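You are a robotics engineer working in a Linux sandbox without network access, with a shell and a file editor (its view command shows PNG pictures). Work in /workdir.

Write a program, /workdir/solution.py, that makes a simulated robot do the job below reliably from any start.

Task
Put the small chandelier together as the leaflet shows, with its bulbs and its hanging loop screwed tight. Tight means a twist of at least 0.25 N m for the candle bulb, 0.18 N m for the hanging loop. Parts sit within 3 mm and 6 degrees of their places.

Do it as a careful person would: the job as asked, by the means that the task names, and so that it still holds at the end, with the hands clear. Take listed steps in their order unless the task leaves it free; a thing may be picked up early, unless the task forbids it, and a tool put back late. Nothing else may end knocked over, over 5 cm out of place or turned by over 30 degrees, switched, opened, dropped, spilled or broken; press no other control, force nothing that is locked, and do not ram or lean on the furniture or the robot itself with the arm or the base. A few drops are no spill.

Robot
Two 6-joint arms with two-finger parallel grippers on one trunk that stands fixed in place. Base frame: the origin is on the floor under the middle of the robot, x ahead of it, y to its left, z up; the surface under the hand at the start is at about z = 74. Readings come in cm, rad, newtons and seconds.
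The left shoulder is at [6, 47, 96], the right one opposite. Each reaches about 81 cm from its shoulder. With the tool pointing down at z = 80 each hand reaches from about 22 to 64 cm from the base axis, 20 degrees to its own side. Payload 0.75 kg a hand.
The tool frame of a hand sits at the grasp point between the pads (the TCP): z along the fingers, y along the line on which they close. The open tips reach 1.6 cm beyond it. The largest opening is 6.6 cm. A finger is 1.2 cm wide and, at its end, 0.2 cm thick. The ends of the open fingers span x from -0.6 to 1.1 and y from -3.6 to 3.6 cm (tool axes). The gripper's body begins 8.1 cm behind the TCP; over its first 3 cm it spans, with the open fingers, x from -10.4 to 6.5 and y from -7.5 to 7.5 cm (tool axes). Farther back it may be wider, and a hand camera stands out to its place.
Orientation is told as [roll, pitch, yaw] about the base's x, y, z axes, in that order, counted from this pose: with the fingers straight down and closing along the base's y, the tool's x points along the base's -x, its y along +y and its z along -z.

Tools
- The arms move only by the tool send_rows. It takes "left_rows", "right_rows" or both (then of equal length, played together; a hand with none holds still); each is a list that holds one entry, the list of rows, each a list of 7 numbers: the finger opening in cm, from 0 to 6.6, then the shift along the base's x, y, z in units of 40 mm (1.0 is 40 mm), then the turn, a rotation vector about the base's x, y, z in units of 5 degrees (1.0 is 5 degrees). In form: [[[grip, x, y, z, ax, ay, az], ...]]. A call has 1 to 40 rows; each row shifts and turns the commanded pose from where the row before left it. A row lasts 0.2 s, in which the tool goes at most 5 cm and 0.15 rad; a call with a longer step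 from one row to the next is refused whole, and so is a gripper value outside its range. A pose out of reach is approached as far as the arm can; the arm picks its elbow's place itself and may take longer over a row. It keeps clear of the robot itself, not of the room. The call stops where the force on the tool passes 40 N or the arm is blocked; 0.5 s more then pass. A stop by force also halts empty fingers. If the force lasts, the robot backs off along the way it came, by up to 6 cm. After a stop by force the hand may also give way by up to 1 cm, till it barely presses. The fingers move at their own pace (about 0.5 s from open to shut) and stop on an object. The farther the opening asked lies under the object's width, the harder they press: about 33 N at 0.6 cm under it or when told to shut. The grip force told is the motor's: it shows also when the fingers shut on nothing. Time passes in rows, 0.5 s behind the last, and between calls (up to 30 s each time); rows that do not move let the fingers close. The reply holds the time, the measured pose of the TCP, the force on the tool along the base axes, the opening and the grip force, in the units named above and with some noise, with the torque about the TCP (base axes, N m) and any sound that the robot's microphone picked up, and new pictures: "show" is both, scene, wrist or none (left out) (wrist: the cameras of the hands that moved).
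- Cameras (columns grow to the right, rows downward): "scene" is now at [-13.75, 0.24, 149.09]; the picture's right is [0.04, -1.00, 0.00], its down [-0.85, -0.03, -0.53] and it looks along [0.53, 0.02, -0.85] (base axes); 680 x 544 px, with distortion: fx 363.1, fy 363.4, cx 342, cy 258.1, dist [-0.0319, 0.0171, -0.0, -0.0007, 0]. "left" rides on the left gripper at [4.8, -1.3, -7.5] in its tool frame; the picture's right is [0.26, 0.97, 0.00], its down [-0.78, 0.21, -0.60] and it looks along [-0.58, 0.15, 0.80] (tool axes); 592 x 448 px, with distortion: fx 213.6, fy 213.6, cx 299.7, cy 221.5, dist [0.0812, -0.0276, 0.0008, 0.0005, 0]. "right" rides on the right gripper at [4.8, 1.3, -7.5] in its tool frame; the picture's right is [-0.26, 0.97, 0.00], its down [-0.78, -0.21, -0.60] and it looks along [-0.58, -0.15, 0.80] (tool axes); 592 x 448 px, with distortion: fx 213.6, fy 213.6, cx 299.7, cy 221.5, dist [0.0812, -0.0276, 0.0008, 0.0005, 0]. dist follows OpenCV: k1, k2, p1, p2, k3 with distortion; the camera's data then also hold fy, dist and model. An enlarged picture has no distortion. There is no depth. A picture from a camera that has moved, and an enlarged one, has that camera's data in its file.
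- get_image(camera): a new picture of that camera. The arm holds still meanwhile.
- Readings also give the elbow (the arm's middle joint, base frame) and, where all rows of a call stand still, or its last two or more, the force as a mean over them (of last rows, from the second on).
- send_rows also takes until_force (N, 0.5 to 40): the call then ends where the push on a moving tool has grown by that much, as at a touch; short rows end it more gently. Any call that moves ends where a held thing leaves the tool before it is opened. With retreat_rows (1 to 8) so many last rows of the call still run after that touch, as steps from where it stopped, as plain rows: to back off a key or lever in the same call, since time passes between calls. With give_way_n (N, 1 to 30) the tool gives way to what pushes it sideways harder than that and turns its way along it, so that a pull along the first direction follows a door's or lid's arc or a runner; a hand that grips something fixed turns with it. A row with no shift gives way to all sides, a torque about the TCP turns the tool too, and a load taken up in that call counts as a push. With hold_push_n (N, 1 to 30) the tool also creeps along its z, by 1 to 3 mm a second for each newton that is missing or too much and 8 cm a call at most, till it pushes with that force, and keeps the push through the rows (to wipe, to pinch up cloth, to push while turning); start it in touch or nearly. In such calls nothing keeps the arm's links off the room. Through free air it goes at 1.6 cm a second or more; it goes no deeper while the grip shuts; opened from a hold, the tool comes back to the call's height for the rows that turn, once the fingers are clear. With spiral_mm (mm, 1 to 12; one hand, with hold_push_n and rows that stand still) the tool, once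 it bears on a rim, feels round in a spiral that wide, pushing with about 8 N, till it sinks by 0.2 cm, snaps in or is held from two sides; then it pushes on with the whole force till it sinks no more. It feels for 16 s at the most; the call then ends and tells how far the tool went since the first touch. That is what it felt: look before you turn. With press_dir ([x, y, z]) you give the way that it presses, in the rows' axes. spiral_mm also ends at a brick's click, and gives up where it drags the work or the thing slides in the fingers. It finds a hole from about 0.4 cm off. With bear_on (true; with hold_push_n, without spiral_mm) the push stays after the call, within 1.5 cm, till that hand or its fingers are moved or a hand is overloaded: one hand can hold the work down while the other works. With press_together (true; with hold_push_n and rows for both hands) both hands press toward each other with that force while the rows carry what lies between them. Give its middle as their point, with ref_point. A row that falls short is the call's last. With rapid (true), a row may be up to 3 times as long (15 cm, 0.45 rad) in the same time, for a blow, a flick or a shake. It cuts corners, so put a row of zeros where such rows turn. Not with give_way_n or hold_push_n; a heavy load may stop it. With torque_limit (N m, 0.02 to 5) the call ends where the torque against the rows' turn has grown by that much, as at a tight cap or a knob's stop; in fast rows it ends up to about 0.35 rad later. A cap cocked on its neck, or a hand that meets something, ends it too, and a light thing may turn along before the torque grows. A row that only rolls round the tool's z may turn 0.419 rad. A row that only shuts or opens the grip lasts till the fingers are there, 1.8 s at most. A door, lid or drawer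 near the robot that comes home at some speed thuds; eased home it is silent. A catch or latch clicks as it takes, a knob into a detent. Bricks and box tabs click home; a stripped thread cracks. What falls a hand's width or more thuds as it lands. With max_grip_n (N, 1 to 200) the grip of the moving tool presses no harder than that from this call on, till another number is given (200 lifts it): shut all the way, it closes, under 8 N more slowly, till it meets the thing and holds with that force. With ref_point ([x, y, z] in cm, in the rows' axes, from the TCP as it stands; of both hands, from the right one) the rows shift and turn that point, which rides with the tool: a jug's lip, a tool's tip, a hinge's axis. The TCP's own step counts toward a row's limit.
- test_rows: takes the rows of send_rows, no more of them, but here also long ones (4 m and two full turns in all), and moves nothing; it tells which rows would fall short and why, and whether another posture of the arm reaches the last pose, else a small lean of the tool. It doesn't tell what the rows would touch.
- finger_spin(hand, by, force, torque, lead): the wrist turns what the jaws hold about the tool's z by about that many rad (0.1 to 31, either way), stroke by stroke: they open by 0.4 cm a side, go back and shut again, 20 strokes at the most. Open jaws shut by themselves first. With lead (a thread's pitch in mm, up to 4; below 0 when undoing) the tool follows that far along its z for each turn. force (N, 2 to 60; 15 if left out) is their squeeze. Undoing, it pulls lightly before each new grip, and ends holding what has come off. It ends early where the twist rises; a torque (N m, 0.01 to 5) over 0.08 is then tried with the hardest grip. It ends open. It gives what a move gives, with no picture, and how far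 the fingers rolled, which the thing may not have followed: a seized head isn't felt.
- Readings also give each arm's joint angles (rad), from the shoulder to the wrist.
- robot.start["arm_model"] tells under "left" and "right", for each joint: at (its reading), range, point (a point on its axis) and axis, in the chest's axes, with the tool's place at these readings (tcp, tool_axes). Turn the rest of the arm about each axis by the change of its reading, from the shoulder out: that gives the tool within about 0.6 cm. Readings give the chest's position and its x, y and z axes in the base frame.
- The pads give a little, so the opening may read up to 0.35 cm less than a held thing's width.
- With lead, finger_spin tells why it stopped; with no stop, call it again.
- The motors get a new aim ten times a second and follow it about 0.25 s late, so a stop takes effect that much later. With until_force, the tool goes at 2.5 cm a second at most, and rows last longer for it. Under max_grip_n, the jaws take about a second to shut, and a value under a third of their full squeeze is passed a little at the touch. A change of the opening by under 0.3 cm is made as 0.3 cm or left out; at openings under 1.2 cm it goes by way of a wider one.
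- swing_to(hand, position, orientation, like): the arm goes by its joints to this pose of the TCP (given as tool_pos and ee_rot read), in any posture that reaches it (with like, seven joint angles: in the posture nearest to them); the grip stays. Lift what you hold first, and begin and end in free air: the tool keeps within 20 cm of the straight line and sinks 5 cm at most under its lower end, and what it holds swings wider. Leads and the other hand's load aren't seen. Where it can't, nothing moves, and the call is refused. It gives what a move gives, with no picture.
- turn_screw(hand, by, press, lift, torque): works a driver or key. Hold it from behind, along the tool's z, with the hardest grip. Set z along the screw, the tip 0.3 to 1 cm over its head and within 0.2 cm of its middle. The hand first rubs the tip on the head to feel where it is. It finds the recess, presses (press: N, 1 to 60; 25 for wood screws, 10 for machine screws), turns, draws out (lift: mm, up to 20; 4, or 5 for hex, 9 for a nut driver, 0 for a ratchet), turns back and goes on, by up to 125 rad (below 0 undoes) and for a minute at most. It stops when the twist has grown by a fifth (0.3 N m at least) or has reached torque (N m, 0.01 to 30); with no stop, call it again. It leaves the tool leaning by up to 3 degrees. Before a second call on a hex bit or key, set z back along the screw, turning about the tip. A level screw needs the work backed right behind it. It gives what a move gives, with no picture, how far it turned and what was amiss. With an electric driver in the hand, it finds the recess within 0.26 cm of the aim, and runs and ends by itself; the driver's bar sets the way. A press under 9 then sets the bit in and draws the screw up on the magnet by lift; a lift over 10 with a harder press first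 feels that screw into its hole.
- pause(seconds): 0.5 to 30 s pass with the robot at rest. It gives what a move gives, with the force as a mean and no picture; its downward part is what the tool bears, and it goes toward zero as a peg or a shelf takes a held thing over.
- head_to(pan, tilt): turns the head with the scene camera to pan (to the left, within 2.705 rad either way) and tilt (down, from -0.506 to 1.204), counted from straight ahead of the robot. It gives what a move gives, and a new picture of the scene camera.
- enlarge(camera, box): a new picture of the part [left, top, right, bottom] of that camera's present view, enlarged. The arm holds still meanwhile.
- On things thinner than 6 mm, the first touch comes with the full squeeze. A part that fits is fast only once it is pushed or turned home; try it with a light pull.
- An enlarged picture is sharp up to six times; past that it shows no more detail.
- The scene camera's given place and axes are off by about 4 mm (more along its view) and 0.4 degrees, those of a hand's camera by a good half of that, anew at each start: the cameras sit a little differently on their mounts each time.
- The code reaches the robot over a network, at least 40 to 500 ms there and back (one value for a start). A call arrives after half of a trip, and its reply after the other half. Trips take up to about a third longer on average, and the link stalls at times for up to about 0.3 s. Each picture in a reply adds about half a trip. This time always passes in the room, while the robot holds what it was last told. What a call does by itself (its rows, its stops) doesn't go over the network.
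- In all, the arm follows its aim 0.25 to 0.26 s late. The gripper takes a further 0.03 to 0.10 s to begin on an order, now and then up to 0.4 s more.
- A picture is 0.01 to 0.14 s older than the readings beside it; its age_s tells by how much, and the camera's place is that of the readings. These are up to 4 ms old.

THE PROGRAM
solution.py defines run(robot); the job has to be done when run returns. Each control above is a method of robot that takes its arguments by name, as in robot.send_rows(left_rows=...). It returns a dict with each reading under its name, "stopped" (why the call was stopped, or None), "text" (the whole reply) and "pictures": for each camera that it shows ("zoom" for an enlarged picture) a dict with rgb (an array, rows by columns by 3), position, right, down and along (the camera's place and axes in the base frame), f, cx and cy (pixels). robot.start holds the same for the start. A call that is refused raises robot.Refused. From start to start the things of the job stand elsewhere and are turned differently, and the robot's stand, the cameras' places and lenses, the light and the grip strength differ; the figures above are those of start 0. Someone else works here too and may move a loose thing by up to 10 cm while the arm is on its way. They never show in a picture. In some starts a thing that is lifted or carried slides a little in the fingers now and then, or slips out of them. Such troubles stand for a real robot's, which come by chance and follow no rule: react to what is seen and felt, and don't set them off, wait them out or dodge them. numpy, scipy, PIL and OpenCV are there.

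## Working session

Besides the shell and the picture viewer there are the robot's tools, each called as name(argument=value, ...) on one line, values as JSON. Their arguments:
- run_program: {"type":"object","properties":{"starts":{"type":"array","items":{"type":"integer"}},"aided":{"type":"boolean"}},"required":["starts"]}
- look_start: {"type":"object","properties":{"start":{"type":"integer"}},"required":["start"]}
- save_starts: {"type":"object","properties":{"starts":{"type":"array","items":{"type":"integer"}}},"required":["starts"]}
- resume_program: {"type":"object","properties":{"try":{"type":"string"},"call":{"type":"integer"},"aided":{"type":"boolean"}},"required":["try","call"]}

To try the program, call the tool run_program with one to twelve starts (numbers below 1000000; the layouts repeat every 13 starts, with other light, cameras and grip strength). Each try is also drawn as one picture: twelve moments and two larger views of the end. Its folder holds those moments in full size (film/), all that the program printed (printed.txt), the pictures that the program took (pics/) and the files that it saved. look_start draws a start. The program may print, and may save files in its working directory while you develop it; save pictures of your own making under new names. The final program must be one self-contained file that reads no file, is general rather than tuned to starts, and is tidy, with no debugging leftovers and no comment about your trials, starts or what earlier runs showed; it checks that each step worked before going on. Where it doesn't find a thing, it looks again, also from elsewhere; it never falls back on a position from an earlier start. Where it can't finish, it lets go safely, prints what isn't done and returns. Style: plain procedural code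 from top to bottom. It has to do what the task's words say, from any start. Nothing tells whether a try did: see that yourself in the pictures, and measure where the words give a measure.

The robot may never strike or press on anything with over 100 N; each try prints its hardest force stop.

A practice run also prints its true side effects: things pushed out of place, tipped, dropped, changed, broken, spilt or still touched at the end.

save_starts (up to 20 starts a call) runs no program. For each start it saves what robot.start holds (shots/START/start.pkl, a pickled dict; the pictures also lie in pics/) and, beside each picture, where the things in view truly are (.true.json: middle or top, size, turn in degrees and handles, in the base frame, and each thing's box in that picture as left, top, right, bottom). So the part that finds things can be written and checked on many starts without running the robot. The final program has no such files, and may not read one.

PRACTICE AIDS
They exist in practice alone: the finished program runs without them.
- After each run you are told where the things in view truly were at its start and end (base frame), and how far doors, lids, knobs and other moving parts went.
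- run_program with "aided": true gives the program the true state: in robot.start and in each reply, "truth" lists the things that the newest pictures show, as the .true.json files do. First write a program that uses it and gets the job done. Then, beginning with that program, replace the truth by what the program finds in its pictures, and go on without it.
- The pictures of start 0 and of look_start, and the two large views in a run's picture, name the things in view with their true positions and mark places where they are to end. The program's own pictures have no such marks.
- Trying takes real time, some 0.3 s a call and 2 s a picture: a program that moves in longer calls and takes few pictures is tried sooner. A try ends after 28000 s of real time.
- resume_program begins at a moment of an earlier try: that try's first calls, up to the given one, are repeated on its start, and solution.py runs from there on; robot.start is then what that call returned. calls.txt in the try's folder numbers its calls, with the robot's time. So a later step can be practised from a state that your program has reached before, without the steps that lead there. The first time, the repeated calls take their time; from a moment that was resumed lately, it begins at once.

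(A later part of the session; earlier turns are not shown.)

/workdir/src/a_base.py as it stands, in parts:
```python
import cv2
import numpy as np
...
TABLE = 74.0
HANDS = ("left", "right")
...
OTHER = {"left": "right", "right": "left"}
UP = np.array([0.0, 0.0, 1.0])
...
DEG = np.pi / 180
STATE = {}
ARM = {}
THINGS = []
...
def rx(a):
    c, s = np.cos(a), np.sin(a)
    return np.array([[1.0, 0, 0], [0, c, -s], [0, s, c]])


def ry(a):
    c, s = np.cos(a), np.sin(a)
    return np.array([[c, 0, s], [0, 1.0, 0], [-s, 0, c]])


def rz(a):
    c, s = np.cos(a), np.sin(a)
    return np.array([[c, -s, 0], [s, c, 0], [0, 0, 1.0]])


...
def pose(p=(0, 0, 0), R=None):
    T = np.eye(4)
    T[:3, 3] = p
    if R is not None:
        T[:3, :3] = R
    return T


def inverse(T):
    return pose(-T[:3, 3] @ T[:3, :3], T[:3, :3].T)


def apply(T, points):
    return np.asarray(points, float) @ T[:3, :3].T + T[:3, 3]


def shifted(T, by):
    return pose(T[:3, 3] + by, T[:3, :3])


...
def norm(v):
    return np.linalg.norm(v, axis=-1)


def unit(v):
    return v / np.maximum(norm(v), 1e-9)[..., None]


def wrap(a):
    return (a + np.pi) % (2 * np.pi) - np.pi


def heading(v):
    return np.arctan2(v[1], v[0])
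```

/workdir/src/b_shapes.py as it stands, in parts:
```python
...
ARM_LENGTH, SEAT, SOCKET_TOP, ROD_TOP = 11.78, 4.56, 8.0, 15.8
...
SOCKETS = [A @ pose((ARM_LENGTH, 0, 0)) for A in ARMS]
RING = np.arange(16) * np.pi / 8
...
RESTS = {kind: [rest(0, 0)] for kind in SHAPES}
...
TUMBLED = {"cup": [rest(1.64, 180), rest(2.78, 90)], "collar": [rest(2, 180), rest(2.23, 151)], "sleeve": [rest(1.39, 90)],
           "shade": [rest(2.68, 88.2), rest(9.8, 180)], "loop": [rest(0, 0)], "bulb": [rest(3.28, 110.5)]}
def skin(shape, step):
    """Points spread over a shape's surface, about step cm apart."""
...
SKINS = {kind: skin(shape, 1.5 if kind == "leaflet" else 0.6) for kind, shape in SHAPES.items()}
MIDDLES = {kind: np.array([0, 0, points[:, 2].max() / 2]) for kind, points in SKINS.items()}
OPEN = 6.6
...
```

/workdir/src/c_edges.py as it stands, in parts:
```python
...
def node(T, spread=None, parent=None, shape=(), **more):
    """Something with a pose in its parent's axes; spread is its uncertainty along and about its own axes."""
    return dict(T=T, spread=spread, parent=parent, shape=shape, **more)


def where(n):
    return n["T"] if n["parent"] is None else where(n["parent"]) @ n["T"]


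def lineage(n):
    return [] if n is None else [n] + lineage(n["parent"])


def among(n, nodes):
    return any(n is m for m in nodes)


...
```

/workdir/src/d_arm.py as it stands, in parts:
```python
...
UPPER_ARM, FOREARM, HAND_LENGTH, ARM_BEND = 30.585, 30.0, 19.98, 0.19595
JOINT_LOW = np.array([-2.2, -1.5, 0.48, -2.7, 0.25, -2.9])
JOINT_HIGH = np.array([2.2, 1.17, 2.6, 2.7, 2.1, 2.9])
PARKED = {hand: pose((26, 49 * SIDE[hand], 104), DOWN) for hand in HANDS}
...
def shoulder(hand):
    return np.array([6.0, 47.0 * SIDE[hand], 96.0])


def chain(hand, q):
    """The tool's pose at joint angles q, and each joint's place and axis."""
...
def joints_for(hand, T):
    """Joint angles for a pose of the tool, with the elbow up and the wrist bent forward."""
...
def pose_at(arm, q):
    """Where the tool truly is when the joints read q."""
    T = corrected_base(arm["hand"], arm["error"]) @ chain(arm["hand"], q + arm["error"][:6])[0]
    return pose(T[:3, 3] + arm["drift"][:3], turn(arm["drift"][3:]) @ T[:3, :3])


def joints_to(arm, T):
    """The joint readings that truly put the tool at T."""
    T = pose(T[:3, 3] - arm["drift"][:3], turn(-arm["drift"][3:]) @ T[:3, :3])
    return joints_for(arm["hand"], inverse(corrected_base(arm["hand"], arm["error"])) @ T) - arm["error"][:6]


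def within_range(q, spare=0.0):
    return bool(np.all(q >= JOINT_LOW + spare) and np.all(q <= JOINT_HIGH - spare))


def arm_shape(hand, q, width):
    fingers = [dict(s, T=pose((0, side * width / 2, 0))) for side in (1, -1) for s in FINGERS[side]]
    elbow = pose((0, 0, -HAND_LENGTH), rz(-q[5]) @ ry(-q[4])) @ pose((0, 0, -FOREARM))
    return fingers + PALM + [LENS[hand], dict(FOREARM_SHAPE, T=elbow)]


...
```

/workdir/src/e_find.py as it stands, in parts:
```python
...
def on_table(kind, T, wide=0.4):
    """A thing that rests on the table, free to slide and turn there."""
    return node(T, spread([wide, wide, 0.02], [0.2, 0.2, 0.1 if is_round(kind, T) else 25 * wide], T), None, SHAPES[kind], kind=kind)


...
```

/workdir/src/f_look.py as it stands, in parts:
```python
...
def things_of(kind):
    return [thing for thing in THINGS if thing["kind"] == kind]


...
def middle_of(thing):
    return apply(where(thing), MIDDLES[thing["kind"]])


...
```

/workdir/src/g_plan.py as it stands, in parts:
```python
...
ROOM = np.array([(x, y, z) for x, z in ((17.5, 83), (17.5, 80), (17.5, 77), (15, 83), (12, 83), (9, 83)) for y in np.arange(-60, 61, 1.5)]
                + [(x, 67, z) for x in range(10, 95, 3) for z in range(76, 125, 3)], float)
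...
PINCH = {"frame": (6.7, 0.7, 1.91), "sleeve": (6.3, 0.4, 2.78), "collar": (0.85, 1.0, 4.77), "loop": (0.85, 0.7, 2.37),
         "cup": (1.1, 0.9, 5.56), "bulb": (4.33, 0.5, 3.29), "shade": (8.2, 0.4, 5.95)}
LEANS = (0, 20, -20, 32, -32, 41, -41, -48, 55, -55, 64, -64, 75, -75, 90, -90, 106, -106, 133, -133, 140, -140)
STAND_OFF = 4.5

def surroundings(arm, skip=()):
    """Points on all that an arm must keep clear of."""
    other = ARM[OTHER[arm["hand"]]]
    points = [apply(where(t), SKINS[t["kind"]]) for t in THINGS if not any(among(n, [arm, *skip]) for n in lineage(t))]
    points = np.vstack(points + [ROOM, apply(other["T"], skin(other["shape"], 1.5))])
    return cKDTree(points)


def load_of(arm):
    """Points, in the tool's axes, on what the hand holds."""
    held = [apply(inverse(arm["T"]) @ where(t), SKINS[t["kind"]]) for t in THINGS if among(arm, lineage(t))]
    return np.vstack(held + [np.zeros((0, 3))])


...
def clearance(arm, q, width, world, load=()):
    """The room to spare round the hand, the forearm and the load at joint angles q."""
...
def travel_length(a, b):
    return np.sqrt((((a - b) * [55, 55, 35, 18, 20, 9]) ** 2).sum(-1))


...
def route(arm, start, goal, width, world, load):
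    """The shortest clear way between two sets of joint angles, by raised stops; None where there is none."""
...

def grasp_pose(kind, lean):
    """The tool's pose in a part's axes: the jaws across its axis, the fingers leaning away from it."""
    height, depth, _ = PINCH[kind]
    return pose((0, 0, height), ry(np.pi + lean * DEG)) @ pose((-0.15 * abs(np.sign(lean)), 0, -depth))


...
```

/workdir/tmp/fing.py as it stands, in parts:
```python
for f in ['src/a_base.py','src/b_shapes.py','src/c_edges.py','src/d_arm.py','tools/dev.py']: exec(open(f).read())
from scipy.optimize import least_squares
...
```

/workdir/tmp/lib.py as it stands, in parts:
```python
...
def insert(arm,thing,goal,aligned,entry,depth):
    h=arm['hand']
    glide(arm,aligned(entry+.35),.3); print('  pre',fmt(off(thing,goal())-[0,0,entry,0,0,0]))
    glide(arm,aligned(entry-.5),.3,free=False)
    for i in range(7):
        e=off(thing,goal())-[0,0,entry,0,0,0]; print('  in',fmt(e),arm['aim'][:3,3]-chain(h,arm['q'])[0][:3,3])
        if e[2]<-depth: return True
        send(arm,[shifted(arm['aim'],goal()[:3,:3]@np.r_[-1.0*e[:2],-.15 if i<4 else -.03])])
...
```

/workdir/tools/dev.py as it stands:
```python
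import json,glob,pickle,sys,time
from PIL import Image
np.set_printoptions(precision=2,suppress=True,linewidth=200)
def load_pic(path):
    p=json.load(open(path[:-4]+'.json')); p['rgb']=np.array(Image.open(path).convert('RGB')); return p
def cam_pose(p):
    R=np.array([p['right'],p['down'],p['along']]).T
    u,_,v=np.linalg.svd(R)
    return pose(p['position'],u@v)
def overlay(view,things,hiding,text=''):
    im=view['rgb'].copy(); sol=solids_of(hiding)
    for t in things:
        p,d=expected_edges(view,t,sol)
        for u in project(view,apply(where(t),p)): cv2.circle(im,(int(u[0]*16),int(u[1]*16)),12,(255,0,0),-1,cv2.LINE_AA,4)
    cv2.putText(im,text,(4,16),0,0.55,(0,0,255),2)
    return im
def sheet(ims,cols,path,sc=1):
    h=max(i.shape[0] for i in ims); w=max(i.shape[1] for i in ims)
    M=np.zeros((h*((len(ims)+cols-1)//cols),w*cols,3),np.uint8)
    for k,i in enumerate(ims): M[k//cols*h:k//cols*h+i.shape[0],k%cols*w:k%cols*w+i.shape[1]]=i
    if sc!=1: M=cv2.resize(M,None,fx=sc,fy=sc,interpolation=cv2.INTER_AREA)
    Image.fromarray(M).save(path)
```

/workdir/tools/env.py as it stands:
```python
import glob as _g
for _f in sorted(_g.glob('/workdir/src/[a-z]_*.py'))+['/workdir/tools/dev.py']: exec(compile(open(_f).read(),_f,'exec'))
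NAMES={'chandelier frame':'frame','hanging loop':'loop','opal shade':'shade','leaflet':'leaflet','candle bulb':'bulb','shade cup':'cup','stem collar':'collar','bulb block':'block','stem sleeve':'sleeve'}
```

```bash
cd /workdir && cp -r src tmp/src_old && python - <<'E'
import re
s=open('src/g_plan.py').read()
head=s[:s.index('def grasp_pose(')].replace('STAND_OFF = 4.5','STAND_OFF, LIFT = 5.5, 2.5')
head=head.replace("106, -106, 133, -133, 140, -140)","106, -106, 120, -120, 133, -133, 140, -140)")
new='''def grasp_pose(kind, lean, skew=0, higher=0.0, shallower=0.0):
    """The tool's pose in a part's axes: the jaws across its axis, the fingers leaning away from it."""
    height, depth, _ = PINCH[kind]
    return (pose((0, 0, height + higher), rx(skew * DEG) @ ry(np.pi + lean * DEG))
            @ pose((-0.15 * abs(np.sign(lean)), 0, shallower - depth)))


def opening_for(kind, grasp):
    return min(OPEN, PINCH[kind][2] + 1.3 + 3.5 * abs(grasp[2, 1]))


def stand_off(tool, height=STAND_OFF):
    """The pose from which the open jaws come down round a part."""
    return shifted(tool, height * unit(UP - tool[:3, 1] * tool[2, 1]))


def comfort(q):
    """A penalty for a nearly straight elbow or wrist and for joints near their ends."""
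    return -np.maximum(0, 1 - np.minimum(q - JOINT_LOW, JOINT_HIGH - q) / [0.2, 0.2, 0.45, 0.8, 0.45, 0.4]) ** 2 @ [.5, .5, .5, .5, .8, .5]


def spins_for(T):
    """The spins round a part's axis worth trying: any for a standing part, nearly level jaws for a lying one."""
    if abs(T[2, 2]) > 0.85:
        return np.arange(0, 360, 12) - heading(T[:3, 0]) / DEG
    return heading(T[2, :2]) / DEG + np.add.outer([0, -12, 12, -24, 24, -34, 34], [0, 180]).ravel()


def best_hold(arm, kind, T, grasp, world, rise=LIFT, spins=None):
    """The best spin of a grasp for a part at T, with room to lift it by rise and to raise the open hand.

    Gives a rating of up to 1 and the spun grasp, or None.
    """
    options, opening = [], opening_for(kind, grasp)
    for spin in spins_for(T) if spins is None else spins:
        spun = pose(R=rz(spin * DEG)) @ grasp
        tool, joints = T @ spun, []
        for U in (tool, shifted(tool, rise * UP), stand_off(tool)):
            joints.append(joints_to(arm, U) if tool[2, 2] < -0.1 else JOINT_LOW)
            if not within_range(joints[-1], 0.03):
                break
        else:
            ease = 1 + min(comfort(q) for q in joints) - 0.5 * (1 + tool[2, 2]) - 1.5 * abs(tool[2, 1]) - abs(grasp[2, 1])
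            options.append((ease + 0.1 * min(0, tool[2, 0]), spun, joints))
    best = None
    for ease, spun, joints in sorted(options, key=lambda option: -option[0]):
        if best and ease <= best[0]:
            break
        spare = 1.2
        for q, width in zip(joints, (opening, PINCH[kind][2], opening)):
            spare = min(spare, clearance(arm, q, width, world)) if spare > 0.1 else spare
        if spare > 0.1 and (not best or ease - (1.2 - spare) ** 2 > best[0]):
            best = (ease - (1.2 - spare) ** 2, spun)
    return best


def best_pick(arm, thing, grasp, world):
    T = where(thing)
    across_ring = (0, 180) if thing["kind"] == "loop" and T[2, 2] > 0.95 and grasp[2, 2] < -0.9 else None
    return best_hold(arm, thing["kind"], T, grasp, world, thing.get("rise", LIFT), across_ring)


def best_put(arm, kind, place, grasp, world):
    """As best_hold, for setting a part at a place. The loop goes on from above, and rights itself on the table."""
    if kind == "loop" and place["T"][2, 2] > 0.95:
        lean = np.arctan2(grasp[2, 0], -grasp[2, 2]) / DEG
        if abs(lean) > (1 if "slot" in place else 65):
            return None
        grasp = grasp_pose(kind, np.clip(np.round(lean), -46, 40))
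    return best_hold(arm, kind, place["T"], grasp, world, place.get("rise", LIFT))


def free_places(thing, avoid=()):
    """Resting poses for a part at open spots: some for each arm and some between them."""
    kind = thing["kind"]
    spots = np.array([(x, y) for x in range(26, 69, 2) for y in range(-52, 53, 2)], float)
    taken = [apply(where(t), SKINS[t["kind"]])[:, :2] for t in THINGS if t is not thing]
    size = norm(SKINS[kind] - MIDDLES[kind]).max() if kind in ("bulb", "loop") else PINCH[kind][2] / 2
    room = cKDTree(np.vstack(taken + list(avoid))).query(spots)[0] - size
    spots, room = spots[room > 2.5], np.minimum(room[room > 2.5], 9)
    reaches = np.array([norm(spots - shoulder(hand)[:2]) for hand in HANDS])
    detour, chosen = 0.03 * norm(spots - middle_of(thing)[:2]), []
    for own, other in (reaches, reaches[::-1]):
        for awkward in (0.3 * np.maximum(np.abs(own - 42) - 6, 0), np.maximum(own - 53, 0) + 0.7 * np.maximum(other - 62, 0)):
            fresh = (spot for spot in spots[np.argsort(awkward + detour - room)] if all(norm(spot - s) > 6 for s in chosen))
            for _, spot in zip(range(2), fresh):
                chosen.append(spot)
    rests = RESTS[kind][:1] + [T for T in TUMBLED[kind] if T[2, 2] > 0.95 or (abs(T[2, 2]) < 0.1 and where(thing)[2, 2] < 0.5)]
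    rests = [pose(R=rz(a)) @ T for T in rests for a in ([0] if T[2, 2] > 0.95 else np.arange(8) * np.pi / 4)]
    return [dict(T=shifted(T, np.r_[spot - apply(T, MIDDLES[kind])[:2], 0])) for spot in chosen for T in rests]


def plan_carry(thing, goals, stops, skip, holds=None):
    """The first carry of the cheapest chain of carries that takes a part to one of the goals, by way of the stops.

    The things in skip are taken to be out of the way. Gives None where there is no such chain.
    """
    kind, places = thing["kind"], [dict(T=where(thing)), *goals, *stops]
    worlds = {hand: surroundings(ARM[hand], [thing, *skip]) for hand in HANDS}
    holds = holds or [(hand, grasp_pose(kind, lean)) for hand in HANDS for lean in LEANS]
    count, tilts = len(places), np.arccos([0.9999 * place["T"][2, 2] for place in places])[:, None] / DEG
    likely = np.abs(tilts - np.arccos([-0.9999 * grasp[2, 2] for _, grasp in holds]) / DEG) < np.where(tilts < 20, 82, 54)
    likely &= np.array([[norm((place["T"][:3, 3] - shoulder(hand))[:2]) < 80 for hand, _ in holds] for place in places])
    costs, rated = np.zeros((count + len(holds),) * 2), {}
    costs[:count, count:], costs[count:, :count] = 1.2 * likely, 1.2 * likely.T
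    while goals:
        total, before = dijkstra(costs, indices=0, return_predecessors=True)
        way = [1 + int(np.argmin(total[1:1 + len(goals)]))]
        if total[way[0]] > 12:
            return None
        while way[0]:
            way.insert(0, int(before[way[0]]))
        fresh = [link for link in zip(way, way[1:]) if link not in rated]
        if not fresh:
            grasp, place, there = rated[0, way[1]][1], places[way[2]], rated[way[1], way[2]][1]
            return dict(thing=thing, arm=ARM[holds[way[1] - count][0]], cost=total[way[-1]], grasp=grasp, place=place,
                        there=there, tools=[where(thing) @ grasp, place["T"] @ there])
        i, j = fresh[0] if fresh[0][0] == 0 else fresh[-1]
        (hand, grasp), place = holds[max(i, j) - count], places[min(i, j)]
        if min(i, j) == 0:
            hold = best_pick(ARM[hand], thing, grasp, worlds[hand])
        elif i > j:
            hold = best_put(ARM[hand], kind, place, grasp, worlds[hand])
        else:
            hold = best_hold(ARM[hand], kind, place["T"], grasp, worlds[hand])
        rated[i, j], costs[i, j] = hold, 2.2 - hold[0] if hold else 0
    return None


def plan_rough(thing, goals, skip):
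    """As plan_carry, for a part that can only be had askew, by an end or by the very tips."""
    rated = []
    for hand, arm in ARM.items():
        world = surroundings(arm, [thing, *skip])
        for skew in (0, -25, 25, -42, 42) if abs(where(thing)[2, 2]) < 0.85 else (0, -12, 12):
            for higher, shallower in ((0, 0), (0, 0.5), (-0.3 * PINCH[thing["kind"]][0], 0.4), (0.2 * PINCH[thing["kind"]][0], 0.4)):
                for grasp in (grasp_pose(thing["kind"], lean, skew, higher, shallower) for lean in LEANS):
                    hold = best_pick(arm, thing, grasp, world)
                    if hold:
                        rated.append((hold[0] - 0.3 * abs(higher) - 0.6 * shallower, hand, grasp))
    holds = [entry[1:] for entry in sorted(rated, key=lambda entry: -entry[0])[:4]]
    return plan_carry(thing, goals, (), skip, holds) if holds else None


# ---------------------------------------------------------------- where the frame has to stand

TRAIL = 20.7
FOOTPRINT = np.unique(np.round(SKINS["frame"][:, :2] * 1.5) / 1.5 @ [1, 1j])


def flat(T):
    return T[0, 3] + 1j * T[1, 3], heading(T[:3, 0])


def trailed(hub, yaw, k, goal):
    """Where the frame stands (a complex number and an angle) after its socket k was drawn straight to a goal."""
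    bearing = yaw + k * 120 * DEG
    move = goal - hub - ARM_LENGTH * np.exp(1j * bearing)
    bearing = np.angle(move) - 2 * np.arctan(np.tan(wrap(np.angle(move) - bearing) / 2) * np.exp(-np.abs(move) / TRAIL))
    return goal - ARM_LENGTH * np.exp(1j * bearing), bearing - k * 120 * DEG


def socket_at(hub, yaw, k):
    return hub + ARM_LENGTH * np.exp(1j * (yaw + k * 120 * DEG))


def reaches_to(spot):
    return np.abs([spot - shoulder(hand)[:2] @ [1, 1j] for hand in HANDS])


def out_of_reach(hub, yaw):
    """By how many cm a stand of the frame misses that one arm or the other gets at each screw from above."""
    screws = [hub] + [socket_at(hub, yaw, k) for k in range(3)]
    return np.max([np.maximum(np.abs(reaches_to(spot).min(0) - 42) - 12, 23 - spot.real) for spot in screws], 0)


def ways_to_stand(frame, free_sockets):
    """Ways of one or two drags (socket, goal) to a stand within reach, with the ground they need and the parts on it."""
    rng, count = np.random.default_rng(0), 300000
    stands, sockets, goals, costs = [flat(frame["T"])], rng.choice(free_sockets, (2, count)), [], 0
    for k, used in zip(sockets, (np.arange(count) % 3 > 0, True)):
        hub, yaw = stands[-1]
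        move = used * (7 * rng.normal(size=(count, 2)) @ [1, 1j] + (34 - hub) * rng.random(count))
        goals.append(socket_at(hub, yaw, k) + move)
        reach = np.maximum(reaches_to(goals[-1]), reaches_to(goals[-1] - move)).min(0)
        pushed = -(move / np.exp(1j * (yaw + k * 120 * DEG))).real
        costs += used * (1 + 0.03 * np.abs(move) + 0.15 * np.maximum(pushed - 3, 0) + 0.06 * np.maximum(reach - 55, 0)
                         + 9 * ((reach > 73) | (goals[-1].real < 22.5)))
        stands.append(trailed(hub, yaw, k, goals[-1]))
    costs += 3 * np.maximum(out_of_reach(*stands[-1]), 0) + 0.15 * np.maximum(out_of_reach(*stands[-1]), -2) + 0.08 * np.abs(stands[-1][0].imag)
    others = [thing for thing in THINGS if not among(frame, lineage(thing))]
    grounds = [apply(where(thing), SKINS[thing["kind"]][::3])[:, :2] for thing in others]
    ways = {}
    for i in np.r_[np.argsort(costs)[:60], rng.permutation(np.flatnonzero(costs < costs.min() + 2.5))[:340]]:
        passed, drags = stands[:1], [(k[i], goal[i]) for k, goal in zip(sockets, goals)][int(i % 3 == 0):]
        for k, goal in drags:
            passed += zip(*trailed(*passed[-1], k, np.linspace(socket_at(*passed[-1], k), goal, 16)[1:]))
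        hub, yaw = passed[-1]
        swept = np.concatenate([h + FOOTPRINT[::2] * np.exp(1j * a) for h, a in passed[1:]] + [hub + 7 * np.exp(1j * RING)])
        swept = np.c_[swept.real, swept.imag]
        tree = cKDTree(swept)
        in_way = [t for t, ground in zip(others, grounds) if tree.query(ground, distance_upper_bound=2)[0].min() < 1.6]
        way = (costs[i] + sum(1 if t["kind"] in PINCH else 20 for t in in_way), drags[0], swept, in_way)
        sort = (drags[0][0], np.round(drags[0][1] / 8))
        ways[sort] = min(way, ways.get(sort, way), key=lambda entry: entry[0])
    return [way[1:] for way in sorted(ways.values(), key=lambda entry: entry[0]) if way[0] < 20]


def plan_drag(frame, k, goal, skip):
    """The arm and the tool's poses for drawing a socket to a goal; None where no hand has room and reach for it."""
    start, rated = flat(frame["T"]), []
    spots = np.linspace(socket_at(*start, k), goal, 5)
    along = unit(np.array([(goal - spots[0]).real, (goal - spots[0]).imag]))
    stands = [pose((hub.real, hub.imag, TABLE), rz(yaw)) for hub, yaw in zip(*trailed(*start, k, spots))]
    own = np.vstack([apply(inverse(frame["T"]) @ where(t), SKINS[t["kind"]]) for t in THINGS if among(frame, lineage(t))])
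    own = own[(norm(own[:, :2] - SOCKETS[k][:2, 3]) > 1.2) | (own[:, 2] < SEAT)]
    for arm in ARM.values():
        still = surroundings(arm, [frame, *skip]).data
        worlds = [cKDTree(np.vstack([still, apply(T, own)])) for T in stands]
        for lean in (0, 30, -30, 45, -45, 58, -58):
            tools, ratings = [], []
            for T, world in zip(stands, worlds):
                T = pose((T @ SOCKETS[k])[:3, 3])
                spins = heading(tools[-1][:3, 1]) / DEG - 90 + np.array([0, -9, 9, -18, 18]) if tools else None
                hold = best_hold(arm, "frame", T, grasp_pose("frame", lean), world, 0, spins)
                if hold is None:
                    break
                tools.append(T @ hold[1])
                ratings.append(hold[0] + 0.3 * abs(tools[-1][:2, 1] @ along))
            else:
                rated.append(dict(thing=frame, arm=arm, cost=-min(ratings), grasp=inverse(frame["T"]) @ tools[0], tools=tools,
                                  place=dict(T=stands[-1])))
    return min(rated, key=lambda move: move["cost"], default=None)
'''
open('src/g_plan.py','w').write(head+new)
s=open('src/d_arm.py').read().replace('-2.7, 0.25, -2.9])','-2.7, 0.14, -2.9])'); open('src/d_arm.py','w').write(s)
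open('src/j_job.py','w').write('''

# ---------------------------------------------------------------- choosing the next move

def plan_aside(thing, keep_free, skip):
    places = [place for place in free_places(thing, keep_free) if place["T"][2, 2] > 0.95 or where(thing)[2, 2] < 0.85]
    standing = [place for place in places if place["T"][2, 2] > 0.95]
    return plan_carry(thing, standing, (), skip) or plan_carry(thing, places, (), skip) or plan_rough(thing, places, skip)


def unblocked(planner, keep_free=(), depth=2):
    """The planner's move, or else one that takes a loose part out of its way."""
    move = planner([])
    if move or not depth:
        return move
    move = planner(loose_parts())
    if move is None:
        return None
    arm, opening = move["arm"], opening_for(move["thing"]["kind"], move["grasp"])
    joints = [joints_to(arm, T) for tool in move["tools"] for T in (tool, stand_off(tool))]
    in_way = [thing for thing in loose_parts() for world in [cKDTree(apply(where(thing), SKINS[thing["kind"]]))]
              if thing is not move["thing"] and min(clearance(arm, q, opening, world) for q in joints) <= 0.1]
    ground = np.vstack([apply(pose_at(arm, q), skin(arm_shape(arm["hand"], q, opening)[:-1], 3))[:, :2] for q in joints])
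    return first_aside(in_way, [*keep_free, ground], depth - 1) if in_way else move


def first_aside(things, keep_free, depth=2):
    moves = (unblocked(partial(plan_aside, thing, keep_free), keep_free, depth) for thing in sorted(things, key=lambda t: -middle_of(t)[2]))
    return next((move for move in moves if move), None)


def next_for_frame(frame):
    """A move toward the frame standing where the arms can work on it: clear its way, or draw it along."""
    free_sockets = [k for k, slot in enumerate(slots_for("bulb")) if part_in(slot) is None]
    for (k, goal), swept, in_way in ways_to_stand(frame, free_sockets)[:10] if free_sockets else []:
        if plan_drag(frame, k, goal, loose_parts()):
            move = first_aside(in_way, [swept]) if in_way else unblocked(partial(plan_drag, frame, k, goal), [swept])
            if move:
                return move
    return None


def next_for_slots(frame, slots):
    """A move toward filling one of the slots, first the one farthest from the side on which their parts lie."""
    parts = [thing for thing in loose_parts() if thing["kind"] == slots[0]["kind"]]
    if not parts:
        return None
    side = shoulder("left" if np.mean([middle_of(part)[1] for part in parts]) > 0 else "right")
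    slot = max(slots, key=lambda slot: norm((frame["T"] @ slot["T"])[:3, 3] - side))
    goal = dict(T=frame["T"] @ slot["T"], rise=slot["clear"] + HOVER, slot=slot)

    def cheapest(skip):
        for by_stops in (False, True):
            moves = [plan_carry(part, [goal], free_places(part) if by_stops else (), skip) for part in parts]
            if any(moves):
                return min(filter(None, moves), key=lambda move: move["cost"])
        return None

    return unblocked(cheapest) or first_aside(parts, [middle_of(part)[None, :2] for part in parts])


def next_step():
    """Do the next thing that the job needs."""
    frame, due = things_of("frame")[0], undone()
    started = [slot for slot in due if part_in(slot)]
    move = next_for_frame(frame) if out_of_reach(*flat(frame["T"])) > (1.2 if len(due) == len(STATE["slots"]) else 2.5) else None
    if started and not move:
        return screw_home(started[0])
    move = move or next_for_slots(frame, [slot for slot in due if slot["kind"] == due[0]["kind"]])
    if move is None:
        raise Trouble("found no way to get a %s to its place" % due[0]["kind"])
    return drag(move) if move["thing"] is frame else carry(move)
''')
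s=open('src/a_base.py').read().replace('import cv2','from functools import partial\n\nimport cv2',1); open('src/a_base.py','w').write(s)
E
rm src/i_job.py
cat > src/h_hand.py <<'E'


# ---------------------------------------------------------------- the places on the frame

HOVER = 2.0
THREADS = {"bulb": dict(length=0.8, pitch=0.28, twist=0.25), "loop": dict(length=1.19, pitch=0.28, twist=0.18)}
SQUEEZE = {"bulb": 25, "shade": 25}


class Trouble(Exception):
    """A step did not work out."""


def make_slots():
    """The places in the leaflet's order: where a part is let go, and how far above that it enters and is clear."""
    def slot(kind, T, height, entry, clear=0.0):
        return dict(kind=kind, T=T @ pose((0, 0, height)), entry=entry, clear=max(entry, clear), tight=kind not in THREADS)

    return ([slot("sleeve", pose(), SEAT, ROD_TOP - SEAT), slot("collar", pose(), SEAT + 8, ROD_TOP - SEAT - 8),
             slot("loop", pose(), ROD_TOP - 0.05, 0.05)]
            + [slot("cup", S, SEAT, SOCKET_TOP - SEAT) for S in SOCKETS]
            + [slot("bulb", S, SOCKET_TOP - 0.48, 0.48) for S in SOCKETS]
            + [slot("shade", S, SEAT + 0.24, 1.4, 9.9) for S in SOCKETS])


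def slots_for(kind):
    return [slot for slot in STATE["slots"] if slot["kind"] == kind]


def part_in(slot):
    return next((thing for thing in THINGS if thing.get("slot") is slot), None)


def undone():
    return [slot for slot in STATE["slots"] if part_in(slot) is None or not slot["tight"]]


def loose_parts():
    return [thing for thing in THINGS if thing["kind"] in TUMBLED and thing.get("slot") is None]
E
cat > tmp/plansim.py <<'E'
exec(open('tools/env.py').read())
OUT=[]
def lean_of(g): return int(round(np.arctan2(g[2,0],-g[2,2])/DEG))
def hop(arm,T,width,skip=()):
    q=joints_to(arm,T); arm['width']=width; w=route(arm,arm['q'],q,width,surroundings(arm,skip),load_of(arm))
    if w is None: OUT.append('NOROUTE')
    arm['q']=q; arm['T']=pose_at(arm,q); arm['shape']=arm_shape(arm['hand'],q,width)
def carry(m):
    thing,arm,grasp,place,there=[m[k] for k in('thing','arm','grasp','place','there')]
    o=ARM[OTHER[arm['hand']]]
    if travel_length(o['q'],joints_for(o['hand'],PARKED[o['hand']]))>5: hop(o,PARKED[o['hand']],OPEN)
    k=thing['kind']; W=surroundings(arm,[thing]); a=where(thing)@grasp; b=place['T']@there; op=opening_for(k,grasp)
    c=[clearance(arm,joints_to(arm,T),op,W) for T in (a,b)]; Q=np.array([joints_to(arm,T) for T in(a,b,shifted(b,place.get('rise',1.5)*UP))]).min(0)
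    OUT.append('%s%s%d%s%s%s%s%s'%(k[:2],arm['hand'][0].upper(),lean_of(grasp),'' if 'slot' in place else '>%d,%d'%tuple(place['T'][:2,3]),'[c%.1f,%.1f]'%tuple(c) if min(c)<.3 else '','[e%.2f]'%Q[2] if Q[2]<.6 else '','[w%.2f]'%Q[4] if Q[4]<.3 else '','[SKEW%.1f]'%grasp[2,1] if abs(grasp[2,1])>.1 else ''))
    hop(arm,stand_off(a),op); arm['q']=joints_to(arm,shifted(a,LIFT*UP)); arm['T']=pose_at(arm,arm['q']); thing.update(parent=arm,T=inverse(grasp))
    hop(arm,shifted(b,place.get('rise',LIFT)*UP),PINCH[k][2]); thing.update(parent=None,T=place['T'],slot=place.get('slot'))
    arm['q']=joints_to(arm,stand_off(b)); arm['T']=pose_at(arm,arm['q'])
def drag(m):
    m['thing']['T']=m['place']['T']; hub,yaw=flat(m['place']['T']); OUT.append('DRAG%s%d(%.0f,%.0f,%.0f)'%(m['arm']['hand'][0].upper(),lean_of(m['tools'][0]),hub.real,hub.imag,wrap(3*(yaw-np.pi))/3/DEG))
def screw_home(slot): slot['tight']=True
for n in sys.argv[1:]:
    THINGS[:]=[on_table(k,T) for k,T in pickle.load(open('tmp/lay%s.pkl'%n,'rb'))]; OUT.clear(); t0=time.time()
    for h in HANDS:
        q=joints_for(h,PARKED[h]); ARM[h]=node(PARKED[h],None,None,arm_shape(h,q,OPEN),hand=h,q=q,error=np.zeros(18),drift=np.zeros(6),width=OPEN)
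    STATE['slots']=make_slots()
    try:
        while len(OUT)<34 and undone(): next_step()
    except Trouble as e: OUT.append('TROUBLE '+str(e))
    print(n,'%.0fs'%(time.time()-t0),len(OUT),' '.join(OUT),flush=True)
E
export OMP_NUM_THREADS=1; (timeout 560 python tmp/plansim.py 0 2 4 7 8 9 5 > tmp/o1.txt 2>&1 &) ; timeout 560 python tmp/plansim.py 1 3 6 10 11 12 > tmp/o2.txt 2>&1; sleep 5; cat tmp/o1.txt tmp/o2.txt
```

```text
0 258s 34 buR-75>28,-14 cuL0>38,20 DRAGL0(36,5,-18) slR-20 coR20 loR64>42,-40 loR0>26,-2 loR0>42,-40 loR0>26,-2 loR0>42,-40 loR0>26,-2 loR0>42,-40 loR0>26,-2 loR0>42,-40 loR0>26,-2 loR0>42,-40 loR0>26,-2 loR0>42,-40 loR0>26,-2 loR0>42,-40 loR0>26,-2 loR0>42,-40 loR0>26,-2 loR0>42,-40 loR0>26,-2 loR0>42,-40 loR0>26,-2 loR0>42,-40 loR0>26,-2 loR0>42,-40 loR0>26,-2 loR0>42,-40 loR0>26,-2 loR0>42,-40
2 32s 7 DRAGR30(35,2,3) slR20 coR20 loR64>42,-48 loR0>26,-8 loR-20>28,10 TROUBLE found no way to get a loop to its place
4 124s 34 shL0>26,16 DRAGL0(44,20,-38) slL0 coR20>26,4 shL0>46,52 coL0 loR64>26,4 loR32>28,14 loR32>26,4 loR0>28,-18 loR0>26,0 loR32>28,14 loR32>26,4 loR0>28,-18 loR0>26,0 loR32>28,14 loR32>26,4 loR0>28,-18 loR0>26,0 loR32>28,14 loR32>26,4 loR0>28,-18 loR0>26,0 loR32>28,14 loR32>26,4 loR0>28,-18 loR0>26,0 loR32>28,14 loR32>26,4 loR0>28,-18 loR0>26,0 loR32>28,14 loR32>26,4 loR0>28,-18
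7 74s 34 DRAGL0(33,10,-44) slL-20 coL0 loR-106>32,-14 loR64>40,4 loR41>26,-8 loR41>40,4 loR41>26,-8 loR41>40,4 loR41>26,-8 loR41>40,4 loR41>26,-8 loR41>40,4 loR41>26,-8 loR41>40,4 loR41>26,-8 loR41>40,4 loR41>26,-8 loR41>40,4 loR41>26,-8 loR41>40,4 loR41>26,-8 loR41>40,4 loR41>26,-8 loR41>40,4 loR41>26,-8 loR41>40,4 loR41>26,-8 loR41>40,4 loR41>26,-8 loR41>40,4 loR41>26,-8 loR41>40,4 loR41>26,-8
8 36s 8 DRAGR30(35,2,10) slR20 coR20 loR64>46,-34[c0.3,0.6][w0.24] loR-32>26,16 loR-32>26,-14 loR-20>28,10 TROUBLE found no way to get a loop to its place
9 6s 3 cuR0>30,-18 DRAGL45(35,2,7) TROUBLE found no way to get a sleeve to its place
1 153s 34 DRAGL0(43,22,-35) slL0 coR0>26,-4 coR0>26,6 coR32>26,14 coR32>26,-20 coR0>26,-4 coR0>26,6 coR32>26,14 coR32>26,-20 coR0>26,-4 coR0>26,6 coR32>26,14 coR32>26,-20 coR0>26,-4 coR0>26,6 coR32>26,14 coR32>26,-20 coR0>26,-4 coR0>26,6 coR32>26,14 coR32>26,-20 coR0>26,-4 coR0>26,6 coR32>26,14 coR32>26,-20 coR0>26,-4 coR0>26,6 coR32>26,14 coR32>26,-20 coR0>26,-4 coR0>26,6 coR32>26,14 coR32>26,-20
3 29s 9 buL75>45,46 buR-75>42,-42 buR90>28,-8 DRAGL0(36,5,-18) slR20 coR20 loR64>26,-20 loR20>46,0 TROUBLE found no way to get a loop to its place
6 251s 34 shR0>42,-50 DRAGL30(35,2,3) slR20 coR20 loR64>58,-48 loR0>28,-6 loR0>48,-34 loR0>28,-6 loR0>48,-34 loR0>28,-6 loR0>48,-34 loR0>28,-6 loR0>48,-34 loR0>28,-6 loR0>48,-34 loR0>28,-6 loR0>48,-34 loR0>28,-6 loR0>48,-34 loR0>28,-6 loR0>48,-34 loR0>28,-6 loR0>48,-34 loR0>28,-6 loR0>48,-34 loR0>28,-6 loR0>48,-34 loR0>28,-6 loR0>48,-34 loR0>28,-6 loR0>48,-34 loR0>28,-6 loR0>48,-34 loR0>28,-6
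```

```bash
cd /workdir && pkill -f plansim; python - <<'E'
s=open('src/g_plan.py').read()
s=s.replace('''    other = ARM[OTHER[arm["hand"]]]
''','').replace('''    points = np.vstack(points + [ROOM, apply(other["T"], skin(other["shape"], 1.5))])
    return cKDTree(points)''','''    return cKDTree(np.vstack(points + [ROOM]))''')
open('src/g_plan.py','w').write(s)
E
cat > tmp/a.py <<'E'
exec(open('tools/env.py').read())
THINGS[:]=[on_table(k,T) for k,T in pickle.load(open('tmp/lay9.pkl','rb')) if k!='frame']
for h in HANDS:
    q=joints_for(h,PARKED[h]); ARM[h]=node(PARKED[h],None,None,arm_shape(h,q,OPEN),hand=h,q=q,error=np.zeros(18),drift=np.zeros(6),width=OPEN)
t=things_of('sleeve')[0]; a=ARM['right']; W=surroundings(a,[t]); az=heading(t['T'][:3,3]-shoulder('right'))
for lean in (48,52,55,60,64,75,-52,-55,-60,-64):
    tool=pose(t['T'][:3,3],rz(az+(np.pi if lean>0 else 0)))@grasp_pose('sleeve',lean)
    print(lean,tool[:3,2],[(joints_to(a,U),round(clearance(a,joints_to(a,U),4,W),2)) for U in (tool,stand_off(tool))])
E
export OMP_NUM_THREADS=1; python tmp/a.py;  (timeout 560 python tmp/plansim.py 0 2 4 7 8 9 5 > tmp/o1.txt 2>&1 &) ; timeout 560 python tmp/plansim.py 1 3 6 10 11 12 > tmp/o2.txt 2>&1; sleep 15; cat tmp/o1.txt tmp/o2.txt
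```

```text
48 [ 0.65  0.36 -0.67] [(array([ 0.5 ,  1.23,  0.56, -0.  ,  0.51, -3.14]), np.float64(1.86)), (array([ 0.5 ,  1.14,  0.55, -0.  ,  0.61, -3.14]), np.float64(7.5))]
52 [ 0.69  0.38 -0.62] [(array([ 0.5 ,  1.18,  0.69, -0.  ,  0.36, -3.14]), np.float64(1.08)), (array([ 0.5 ,  1.09,  0.7 , -0.  ,  0.45, -3.14]), np.float64(7.5))]
55 [ 0.72  0.4  -0.57] [(array([ 0.5 ,  1.16,  0.76, -0.  ,  0.25, -3.14]), np.float64(0.48)), (array([ 0.5 ,  1.06,  0.78, -0.  ,  0.34, -3.14]), np.float64(7.5))]
60 [ 0.76  0.42 -0.5 ] [(array([ 0.5 ,  1.15,  0.85, -0.  ,  0.09, -3.14]), np.float64(-0.61)), (array([ 0.5 ,  1.04,  0.88, -0.  ,  0.17, -3.14]), np.float64(7.03))]
64 [ 0.79  0.43 -0.44] [(array([ 0.5 ,  1.15,  0.9 , -3.14,  0.03, -0.  ]), np.float64(-1.54)), (array([ 0.5 ,  1.03,  0.94, -0.  ,  0.05, -3.14]), np.float64(3.96))]
75 [ 0.85  0.47 -0.26] [(array([ 0.5 ,  1.18,  0.97, -3.14,  0.32, -0.  ]), np.float64(-2.38)), (array([ 0.5 ,  1.05,  1.04, -3.14,  0.26, -0.  ]), np.float64(0.76))]
-52 [ 0.69  0.38 -0.62] [(array([ 0.5 ,  1.19,  0.67,  0.  ,  0.37, -0.  ]), np.float64(2.2)), (array([0.5 , 1.1 , 0.67, 0.  , 0.46, 0.  ]), np.float64(7.5))]
-55 [ 0.72  0.4  -0.57] [(array([ 0.5 ,  1.17,  0.75, -0.  ,  0.27,  0.  ]), np.float64(1.83)), (array([ 0.5 ,  1.07,  0.76, -0.  ,  0.35,  0.  ]), np.float64(7.5))]
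-60 [ 0.76  0.42 -0.5 ] [(array([ 0.5 ,  1.15,  0.84,  0.  ,  0.1 , -0.  ]), np.float64(1.27)), (array([0.5 , 1.04, 0.87, 0.  , 0.19, 0.  ]), np.float64(7.5))]
-64 [ 0.79  0.43 -0.44] [(array([0.5 , 1.15, 0.89, 3.14, 0.02, 3.14]), np.float64(0.82)), (array([ 0.5 ,  1.03,  0.93,  0.  ,  0.06, -0.  ]), np.float64(7.5))]
0 33s 18 buR-75>28,-14 cuL0>38,20 DRAGL0(36,5,-18) slR-20 coR20 loR64>26,-2[c0.5,0.3] loL0 cuL-20 cuL0 cuL-20 buR-75>28,-13 buL55 buR-41 buR106>41,-33[c0.2,1.2] buR-32 shL-32 shL0 shL55
2 20s 12 DRAGR30(35,2,3) slR20 coR20 loR64>26,-8 loL0 cuL-20 cuL20 cuL41 buR75>30,-12 buL64 buR-32 TROUBLE found no way to get a bulb to its place
4 21s 18 shL0>26,16 DRAGL0(44,20,-38) slL0 coR20>26,4 coL0 loR64>26,4 loL0 cuL0 cuL0 cuL0 buL64 buR-75>25,-8 buL-48 buL90>28,-2[SKEW0.7] buL75 shL20 shL0 shL41
7 23s 17 DRAGL0(33,10,-44) slL-20 coL0 loR-106>32,-14 loR64>40,4 loL0 cuL20 cuL-41 shL0>52,50 cuL32 buR-64 buR-55[w0.28] buR75>28,-18[SKEW-0.7] buR-32 shL20 shL0 shL41
8 14s 15 DRAGR30(35,2,10) slR20 coR20 loR-64>26,16[c0.3,0.3][w0.24] loL0 cuL20[e0.52] cuL0 cuL-20 buR-32 buR75 buL32>54,44[w0.29][SKEW0.7] buL-48 shL-32 shL0 shL20
9 5s 3 cuR0>30,-18 DRAGL45(35,2,7) TROUBLE found no way to get a sleeve to its place
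5 16s 12 slL41 coR41 loR64>26,2 loL0 cuL0 cuL32 cuL41 buR75>36,-12 buL-41 buR106>36,-12 buL-41 TROUBLE found no way to get a bulb to its place
1 33s 18 DRAGL0(43,22,-35) slL0 coR0>26,-4 coL0 loL106>34,1 loL64>26,8 loL0 cuL0 cuL0 cuL20 buL-55[c0.3,1.7] buR-75>23,1 buL-41 buR-55>30,-11 buL-48 shL0 shL0 shL41
3 22s 18 buL75>45,46 buR-75>42,-42 buR90>28,-8 DRAGL30(36,5,-18) slR20 coR20 loR-106>35,-17[c0.3,1.1] loL55>38,32 loL0 cuL-20 cuL0 cuL-32[c0.2,0.1] buL64 buR-32 buR75 shL-32 shL0 shL20
6 19s 16 shR0>42,-50 DRAGL30(35,2,3) slR20 coR20 loR64>28,-6 loL0 cuL-20[e0.58] cuL0 cuL41 buL75 buR-32 buR106>54,-38 buR-32 shR0 shL0 shL41
10 20s 17 loR-64>26,6 cuR0>38,-52 DRAGR0(40,-10,-11) DRAGL30(36,-7,20) slR0 coR0 loR0 cuL0 cuR0 cuL20 buR-32 buR-41 buR-41 shL0>26,2 shR0 shL41 shL-41
11 21s 16 DRAGL30(38,7,-22) slR32 coR32 loR-106>47,-41 loR64>26,-2 loL0 cuL32 cuL0 cuL20 buR75>22,-2 buL55 buR-48 buR-64 shL32 shL20 shL41
12 13s 16 DRAGL45(45,28,-43) shL-41>26,-8 slL-48 coR20>34,-4 coL20 loR64>26,14[w0.29] loL0 cuL0 cuL0 cuL32 buL55 buL64 buR64 shL0 shL0 shL20
```

```bash
cd /workdir && cat > tmp/a.py <<'E'
exec(open('tools/env.py').read())
for h in HANDS:
    q=joints_for(h,PARKED[h]); ARM[h]=node(PARKED[h],None,None,arm_shape(h,q,OPEN),hand=h,q=q,error=np.zeros(18),drift=np.zeros(6),width=OPEN)
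THINGS[:]=[on_table(k,T) for k,T in pickle.load(open('tmp/lay9.pkl','rb')) if k!='frame']
t=things_of('sleeve')[0]; a=ARM['right']; W=surroundings(a,[t]); print(t['T'])
for l in (-48,-55,55): print(l,best_pick(a,t,grasp_pose('sleeve',l),W))
for p in free_places(t): print(p['T'][:2,3],[(best_put(a,'sleeve',p,grasp_pose('sleeve',l),W) or [None])[0] for l in (-48,-55)])
for n in (2,5):
    THINGS[:]=[on_table(k,T) for k,T in pickle.load(open('tmp/lay%d.pkl'%n,'rb')) if k in('bulb','block','leaflet','frame','shade')]
    for t in things_of('bulb'):
        m=plan_aside(t,[],[]); print(n,middle_of(t),m and (m['cost'],m['arm']['hand'],m['grasp'][2]))
E
export OMP_NUM_THREADS=1; python tmp/a.py
```

```text
[[  1.    -0.     0.    71.49]
 [  0.     1.     0.   -10.89]
 [ -0.    -0.     1.    73.99]
 [  0.     0.     0.     1.  ]]
-48 None
-55 None
55 None
[36. 10.] [np.float64(0.7602508206316895), np.float64(0.7048730137466238)]
[30.  6.] [np.float64(0.7602508206316895), np.float64(0.7048730137466238)]
[28.  0.] [np.float64(0.7602508206316895), np.float64(0.7048730137466238)]
[26. 12.] [np.float64(0.7602508206316895), np.float64(0.7048730137466238)]
[ 52. -40.] [np.float64(0.7602508206316895), np.float64(0.7048730137466238)]
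[ 46. -38.] [np.float64(0.7602508206316895), np.float64(0.7048730137466238)]
[ 30. -10.] [np.float64(0.7602508206316895), np.float64(0.7048730137466238)]
[34. -2.] [np.float64(0.7602508206316895), np.float64(0.7048730137466238)]
2 [ 33.56 -19.15  75.57] (np.float64(2.4022459676039247), 'right', array([ 0.97,  0.  , -0.26,  4.31]))
2 [ 54.64 -28.54  75.55] (np.float64(2.4035656809341557), 'right', array([ 0.97,  0.  , -0.26,  4.31]))
2 [63.37 -5.2  75.56] None
5 [ 40.37 -23.12  75.62] (np.float64(2.401446333122766), 'right', array([ 0.97,  0.  , -0.26,  4.31]))
5 [ 63.7  -29.24  75.66] (np.float64(2.5967955726330496), 'right', array([0.96, 0.  , 0.28, 4.05]))
5 [59.49  4.05 75.55] (np.float64(3.4361080149830654), 'left', array([-0.66,  0.  , -0.75,  4.81]))
```

```bash
cd /workdir && python - <<'E'
import pickle,glob
s=pickle.load(open(glob.glob('shots/*/start.pkl')[0],'rb'))
m=s['arm_model']['left']; print(m.keys() if hasattr(m,'keys') else type(m)); print([j['range'] for j in m['joints']])
E
sed -i 's/JOINT_HIGH = np.array(\[2.2, 1.17/JOINT_HIGH = np.array([2.2, 1.24/' src/d_arm.py
cat > tmp/a.py <<'E'
exec(open('tools/env.py').read())
for h in HANDS:
    q=joints_for(h,PARKED[h]); ARM[h]=node(PARKED[h],None,None,arm_shape(h,q,OPEN),hand=h,q=q,error=np.zeros(18),drift=np.zeros(6),width=OPEN)
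THINGS[:]=[on_table(k,T) for k,T in pickle.load(open('tmp/lay2.pkl','rb')) if k in('bulb','block','leaflet','frame','shade')]
t=things_of('bulb')[2]; rng=np.random.default_rng(0); out=[]
for h,a in ARM.items():
  W=surroundings(a,[t])
  for i in range(6000):
    p=(rng.uniform(-150,150),rng.uniform(-65,65),rng.uniform(-2.5,2),rng.uniform(0,.7)); g=grasp_pose('bulb',*p); b=best_pick(a,t,g,W)
    if b: T=t['T']@b[1]; out.append((round(b[0],2),h,np.array(p),T[2,:3],joints_to(a,T)))
out.sort(key=lambda e:-e[0]); print(len(out))
for o in out[:8]+sorted(out,key=lambda e:abs(e[2][1]))[:6]: print(*o)
E
export OMP_NUM_THREADS=1; python tmp/a.py
```

```text
dict_keys(['at', 'range', 'point', 'axis', 'slides', 'tcp', 'tool_axes'])
39
-0.46 right [-105.41  -57.98    1.52    0.05] [-0.79  0.05 -0.61] [ 0.72  1.16  0.89 -1.06  0.47  1.41]
-0.48 right [  4.86 -63.61   0.81   0.24] [-0.74 -0.01 -0.67] [ 0.52  1.18  0.82  0.78  0.49 -1.05]
-0.57 right [  7.79 -63.08   1.45   0.38] [-0.71 -0.01 -0.71] [ 0.51  1.21  0.73  0.64  0.58 -0.92]
-0.68 right [  3.88 -62.73  -0.94   0.06] [-0.75 -0.   -0.66] [ 0.54  1.18  0.85  0.84  0.46 -1.11]
-0.7 right [-103.62  -43.08    1.91    0.05] [-0.74  0.2  -0.64] [ 0.72  1.2   0.79 -0.92  0.58  1.52]
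-0.7 right [ 10.22 -58.88   0.78   0.2 ] [-0.78 -0.04 -0.63] [ 0.49  1.2   0.8   0.97  0.55 -1.33]
-0.73 right [ 24.12 -60.98   1.17   0.05] [-0.73 -0.15 -0.67] [ 0.51  1.17  0.84  0.8   0.49 -1.27]
-0.74 right [-98.85 -49.82   1.82   0.3 ] [-0.71  0.13 -0.7 ] [ 0.7   1.21  0.73 -0.7   0.59  1.18]
-2.01 right [-53.95  39.6    1.71   0.07] [ 0.54  0.48 -0.69] [0.5  1.18 0.79 0.73 0.54 1.4 ]
-0.7 right [-103.62  -43.08    1.91    0.05] [-0.74  0.2  -0.64] [ 0.72  1.2   0.79 -0.92  0.58  1.52]
-0.74 right [-98.85 -49.82   1.82   0.3 ] [-0.71  0.13 -0.7 ] [ 0.7   1.21  0.73 -0.7   0.59  1.18]
-0.99 right [-107.73  -51.87    1.87    0.56] [-0.81  0.11 -0.58] [ 0.72  1.2   0.85 -1.14  0.5   1.58]
-1.3 right [-104.48  -52.09   -1.08    0.01] [-0.78  0.11 -0.62] [ 0.77  1.21  0.8  -1.    0.56  1.47]
-0.91 right [-101.78  -52.57    0.74    0.36] [-0.75  0.1  -0.66] [ 0.73  1.21  0.77 -0.85  0.55  1.29]Traceback (most recent call last):
  File "<stdin>", line 3, in <module>
KeyError: 'joints'
```

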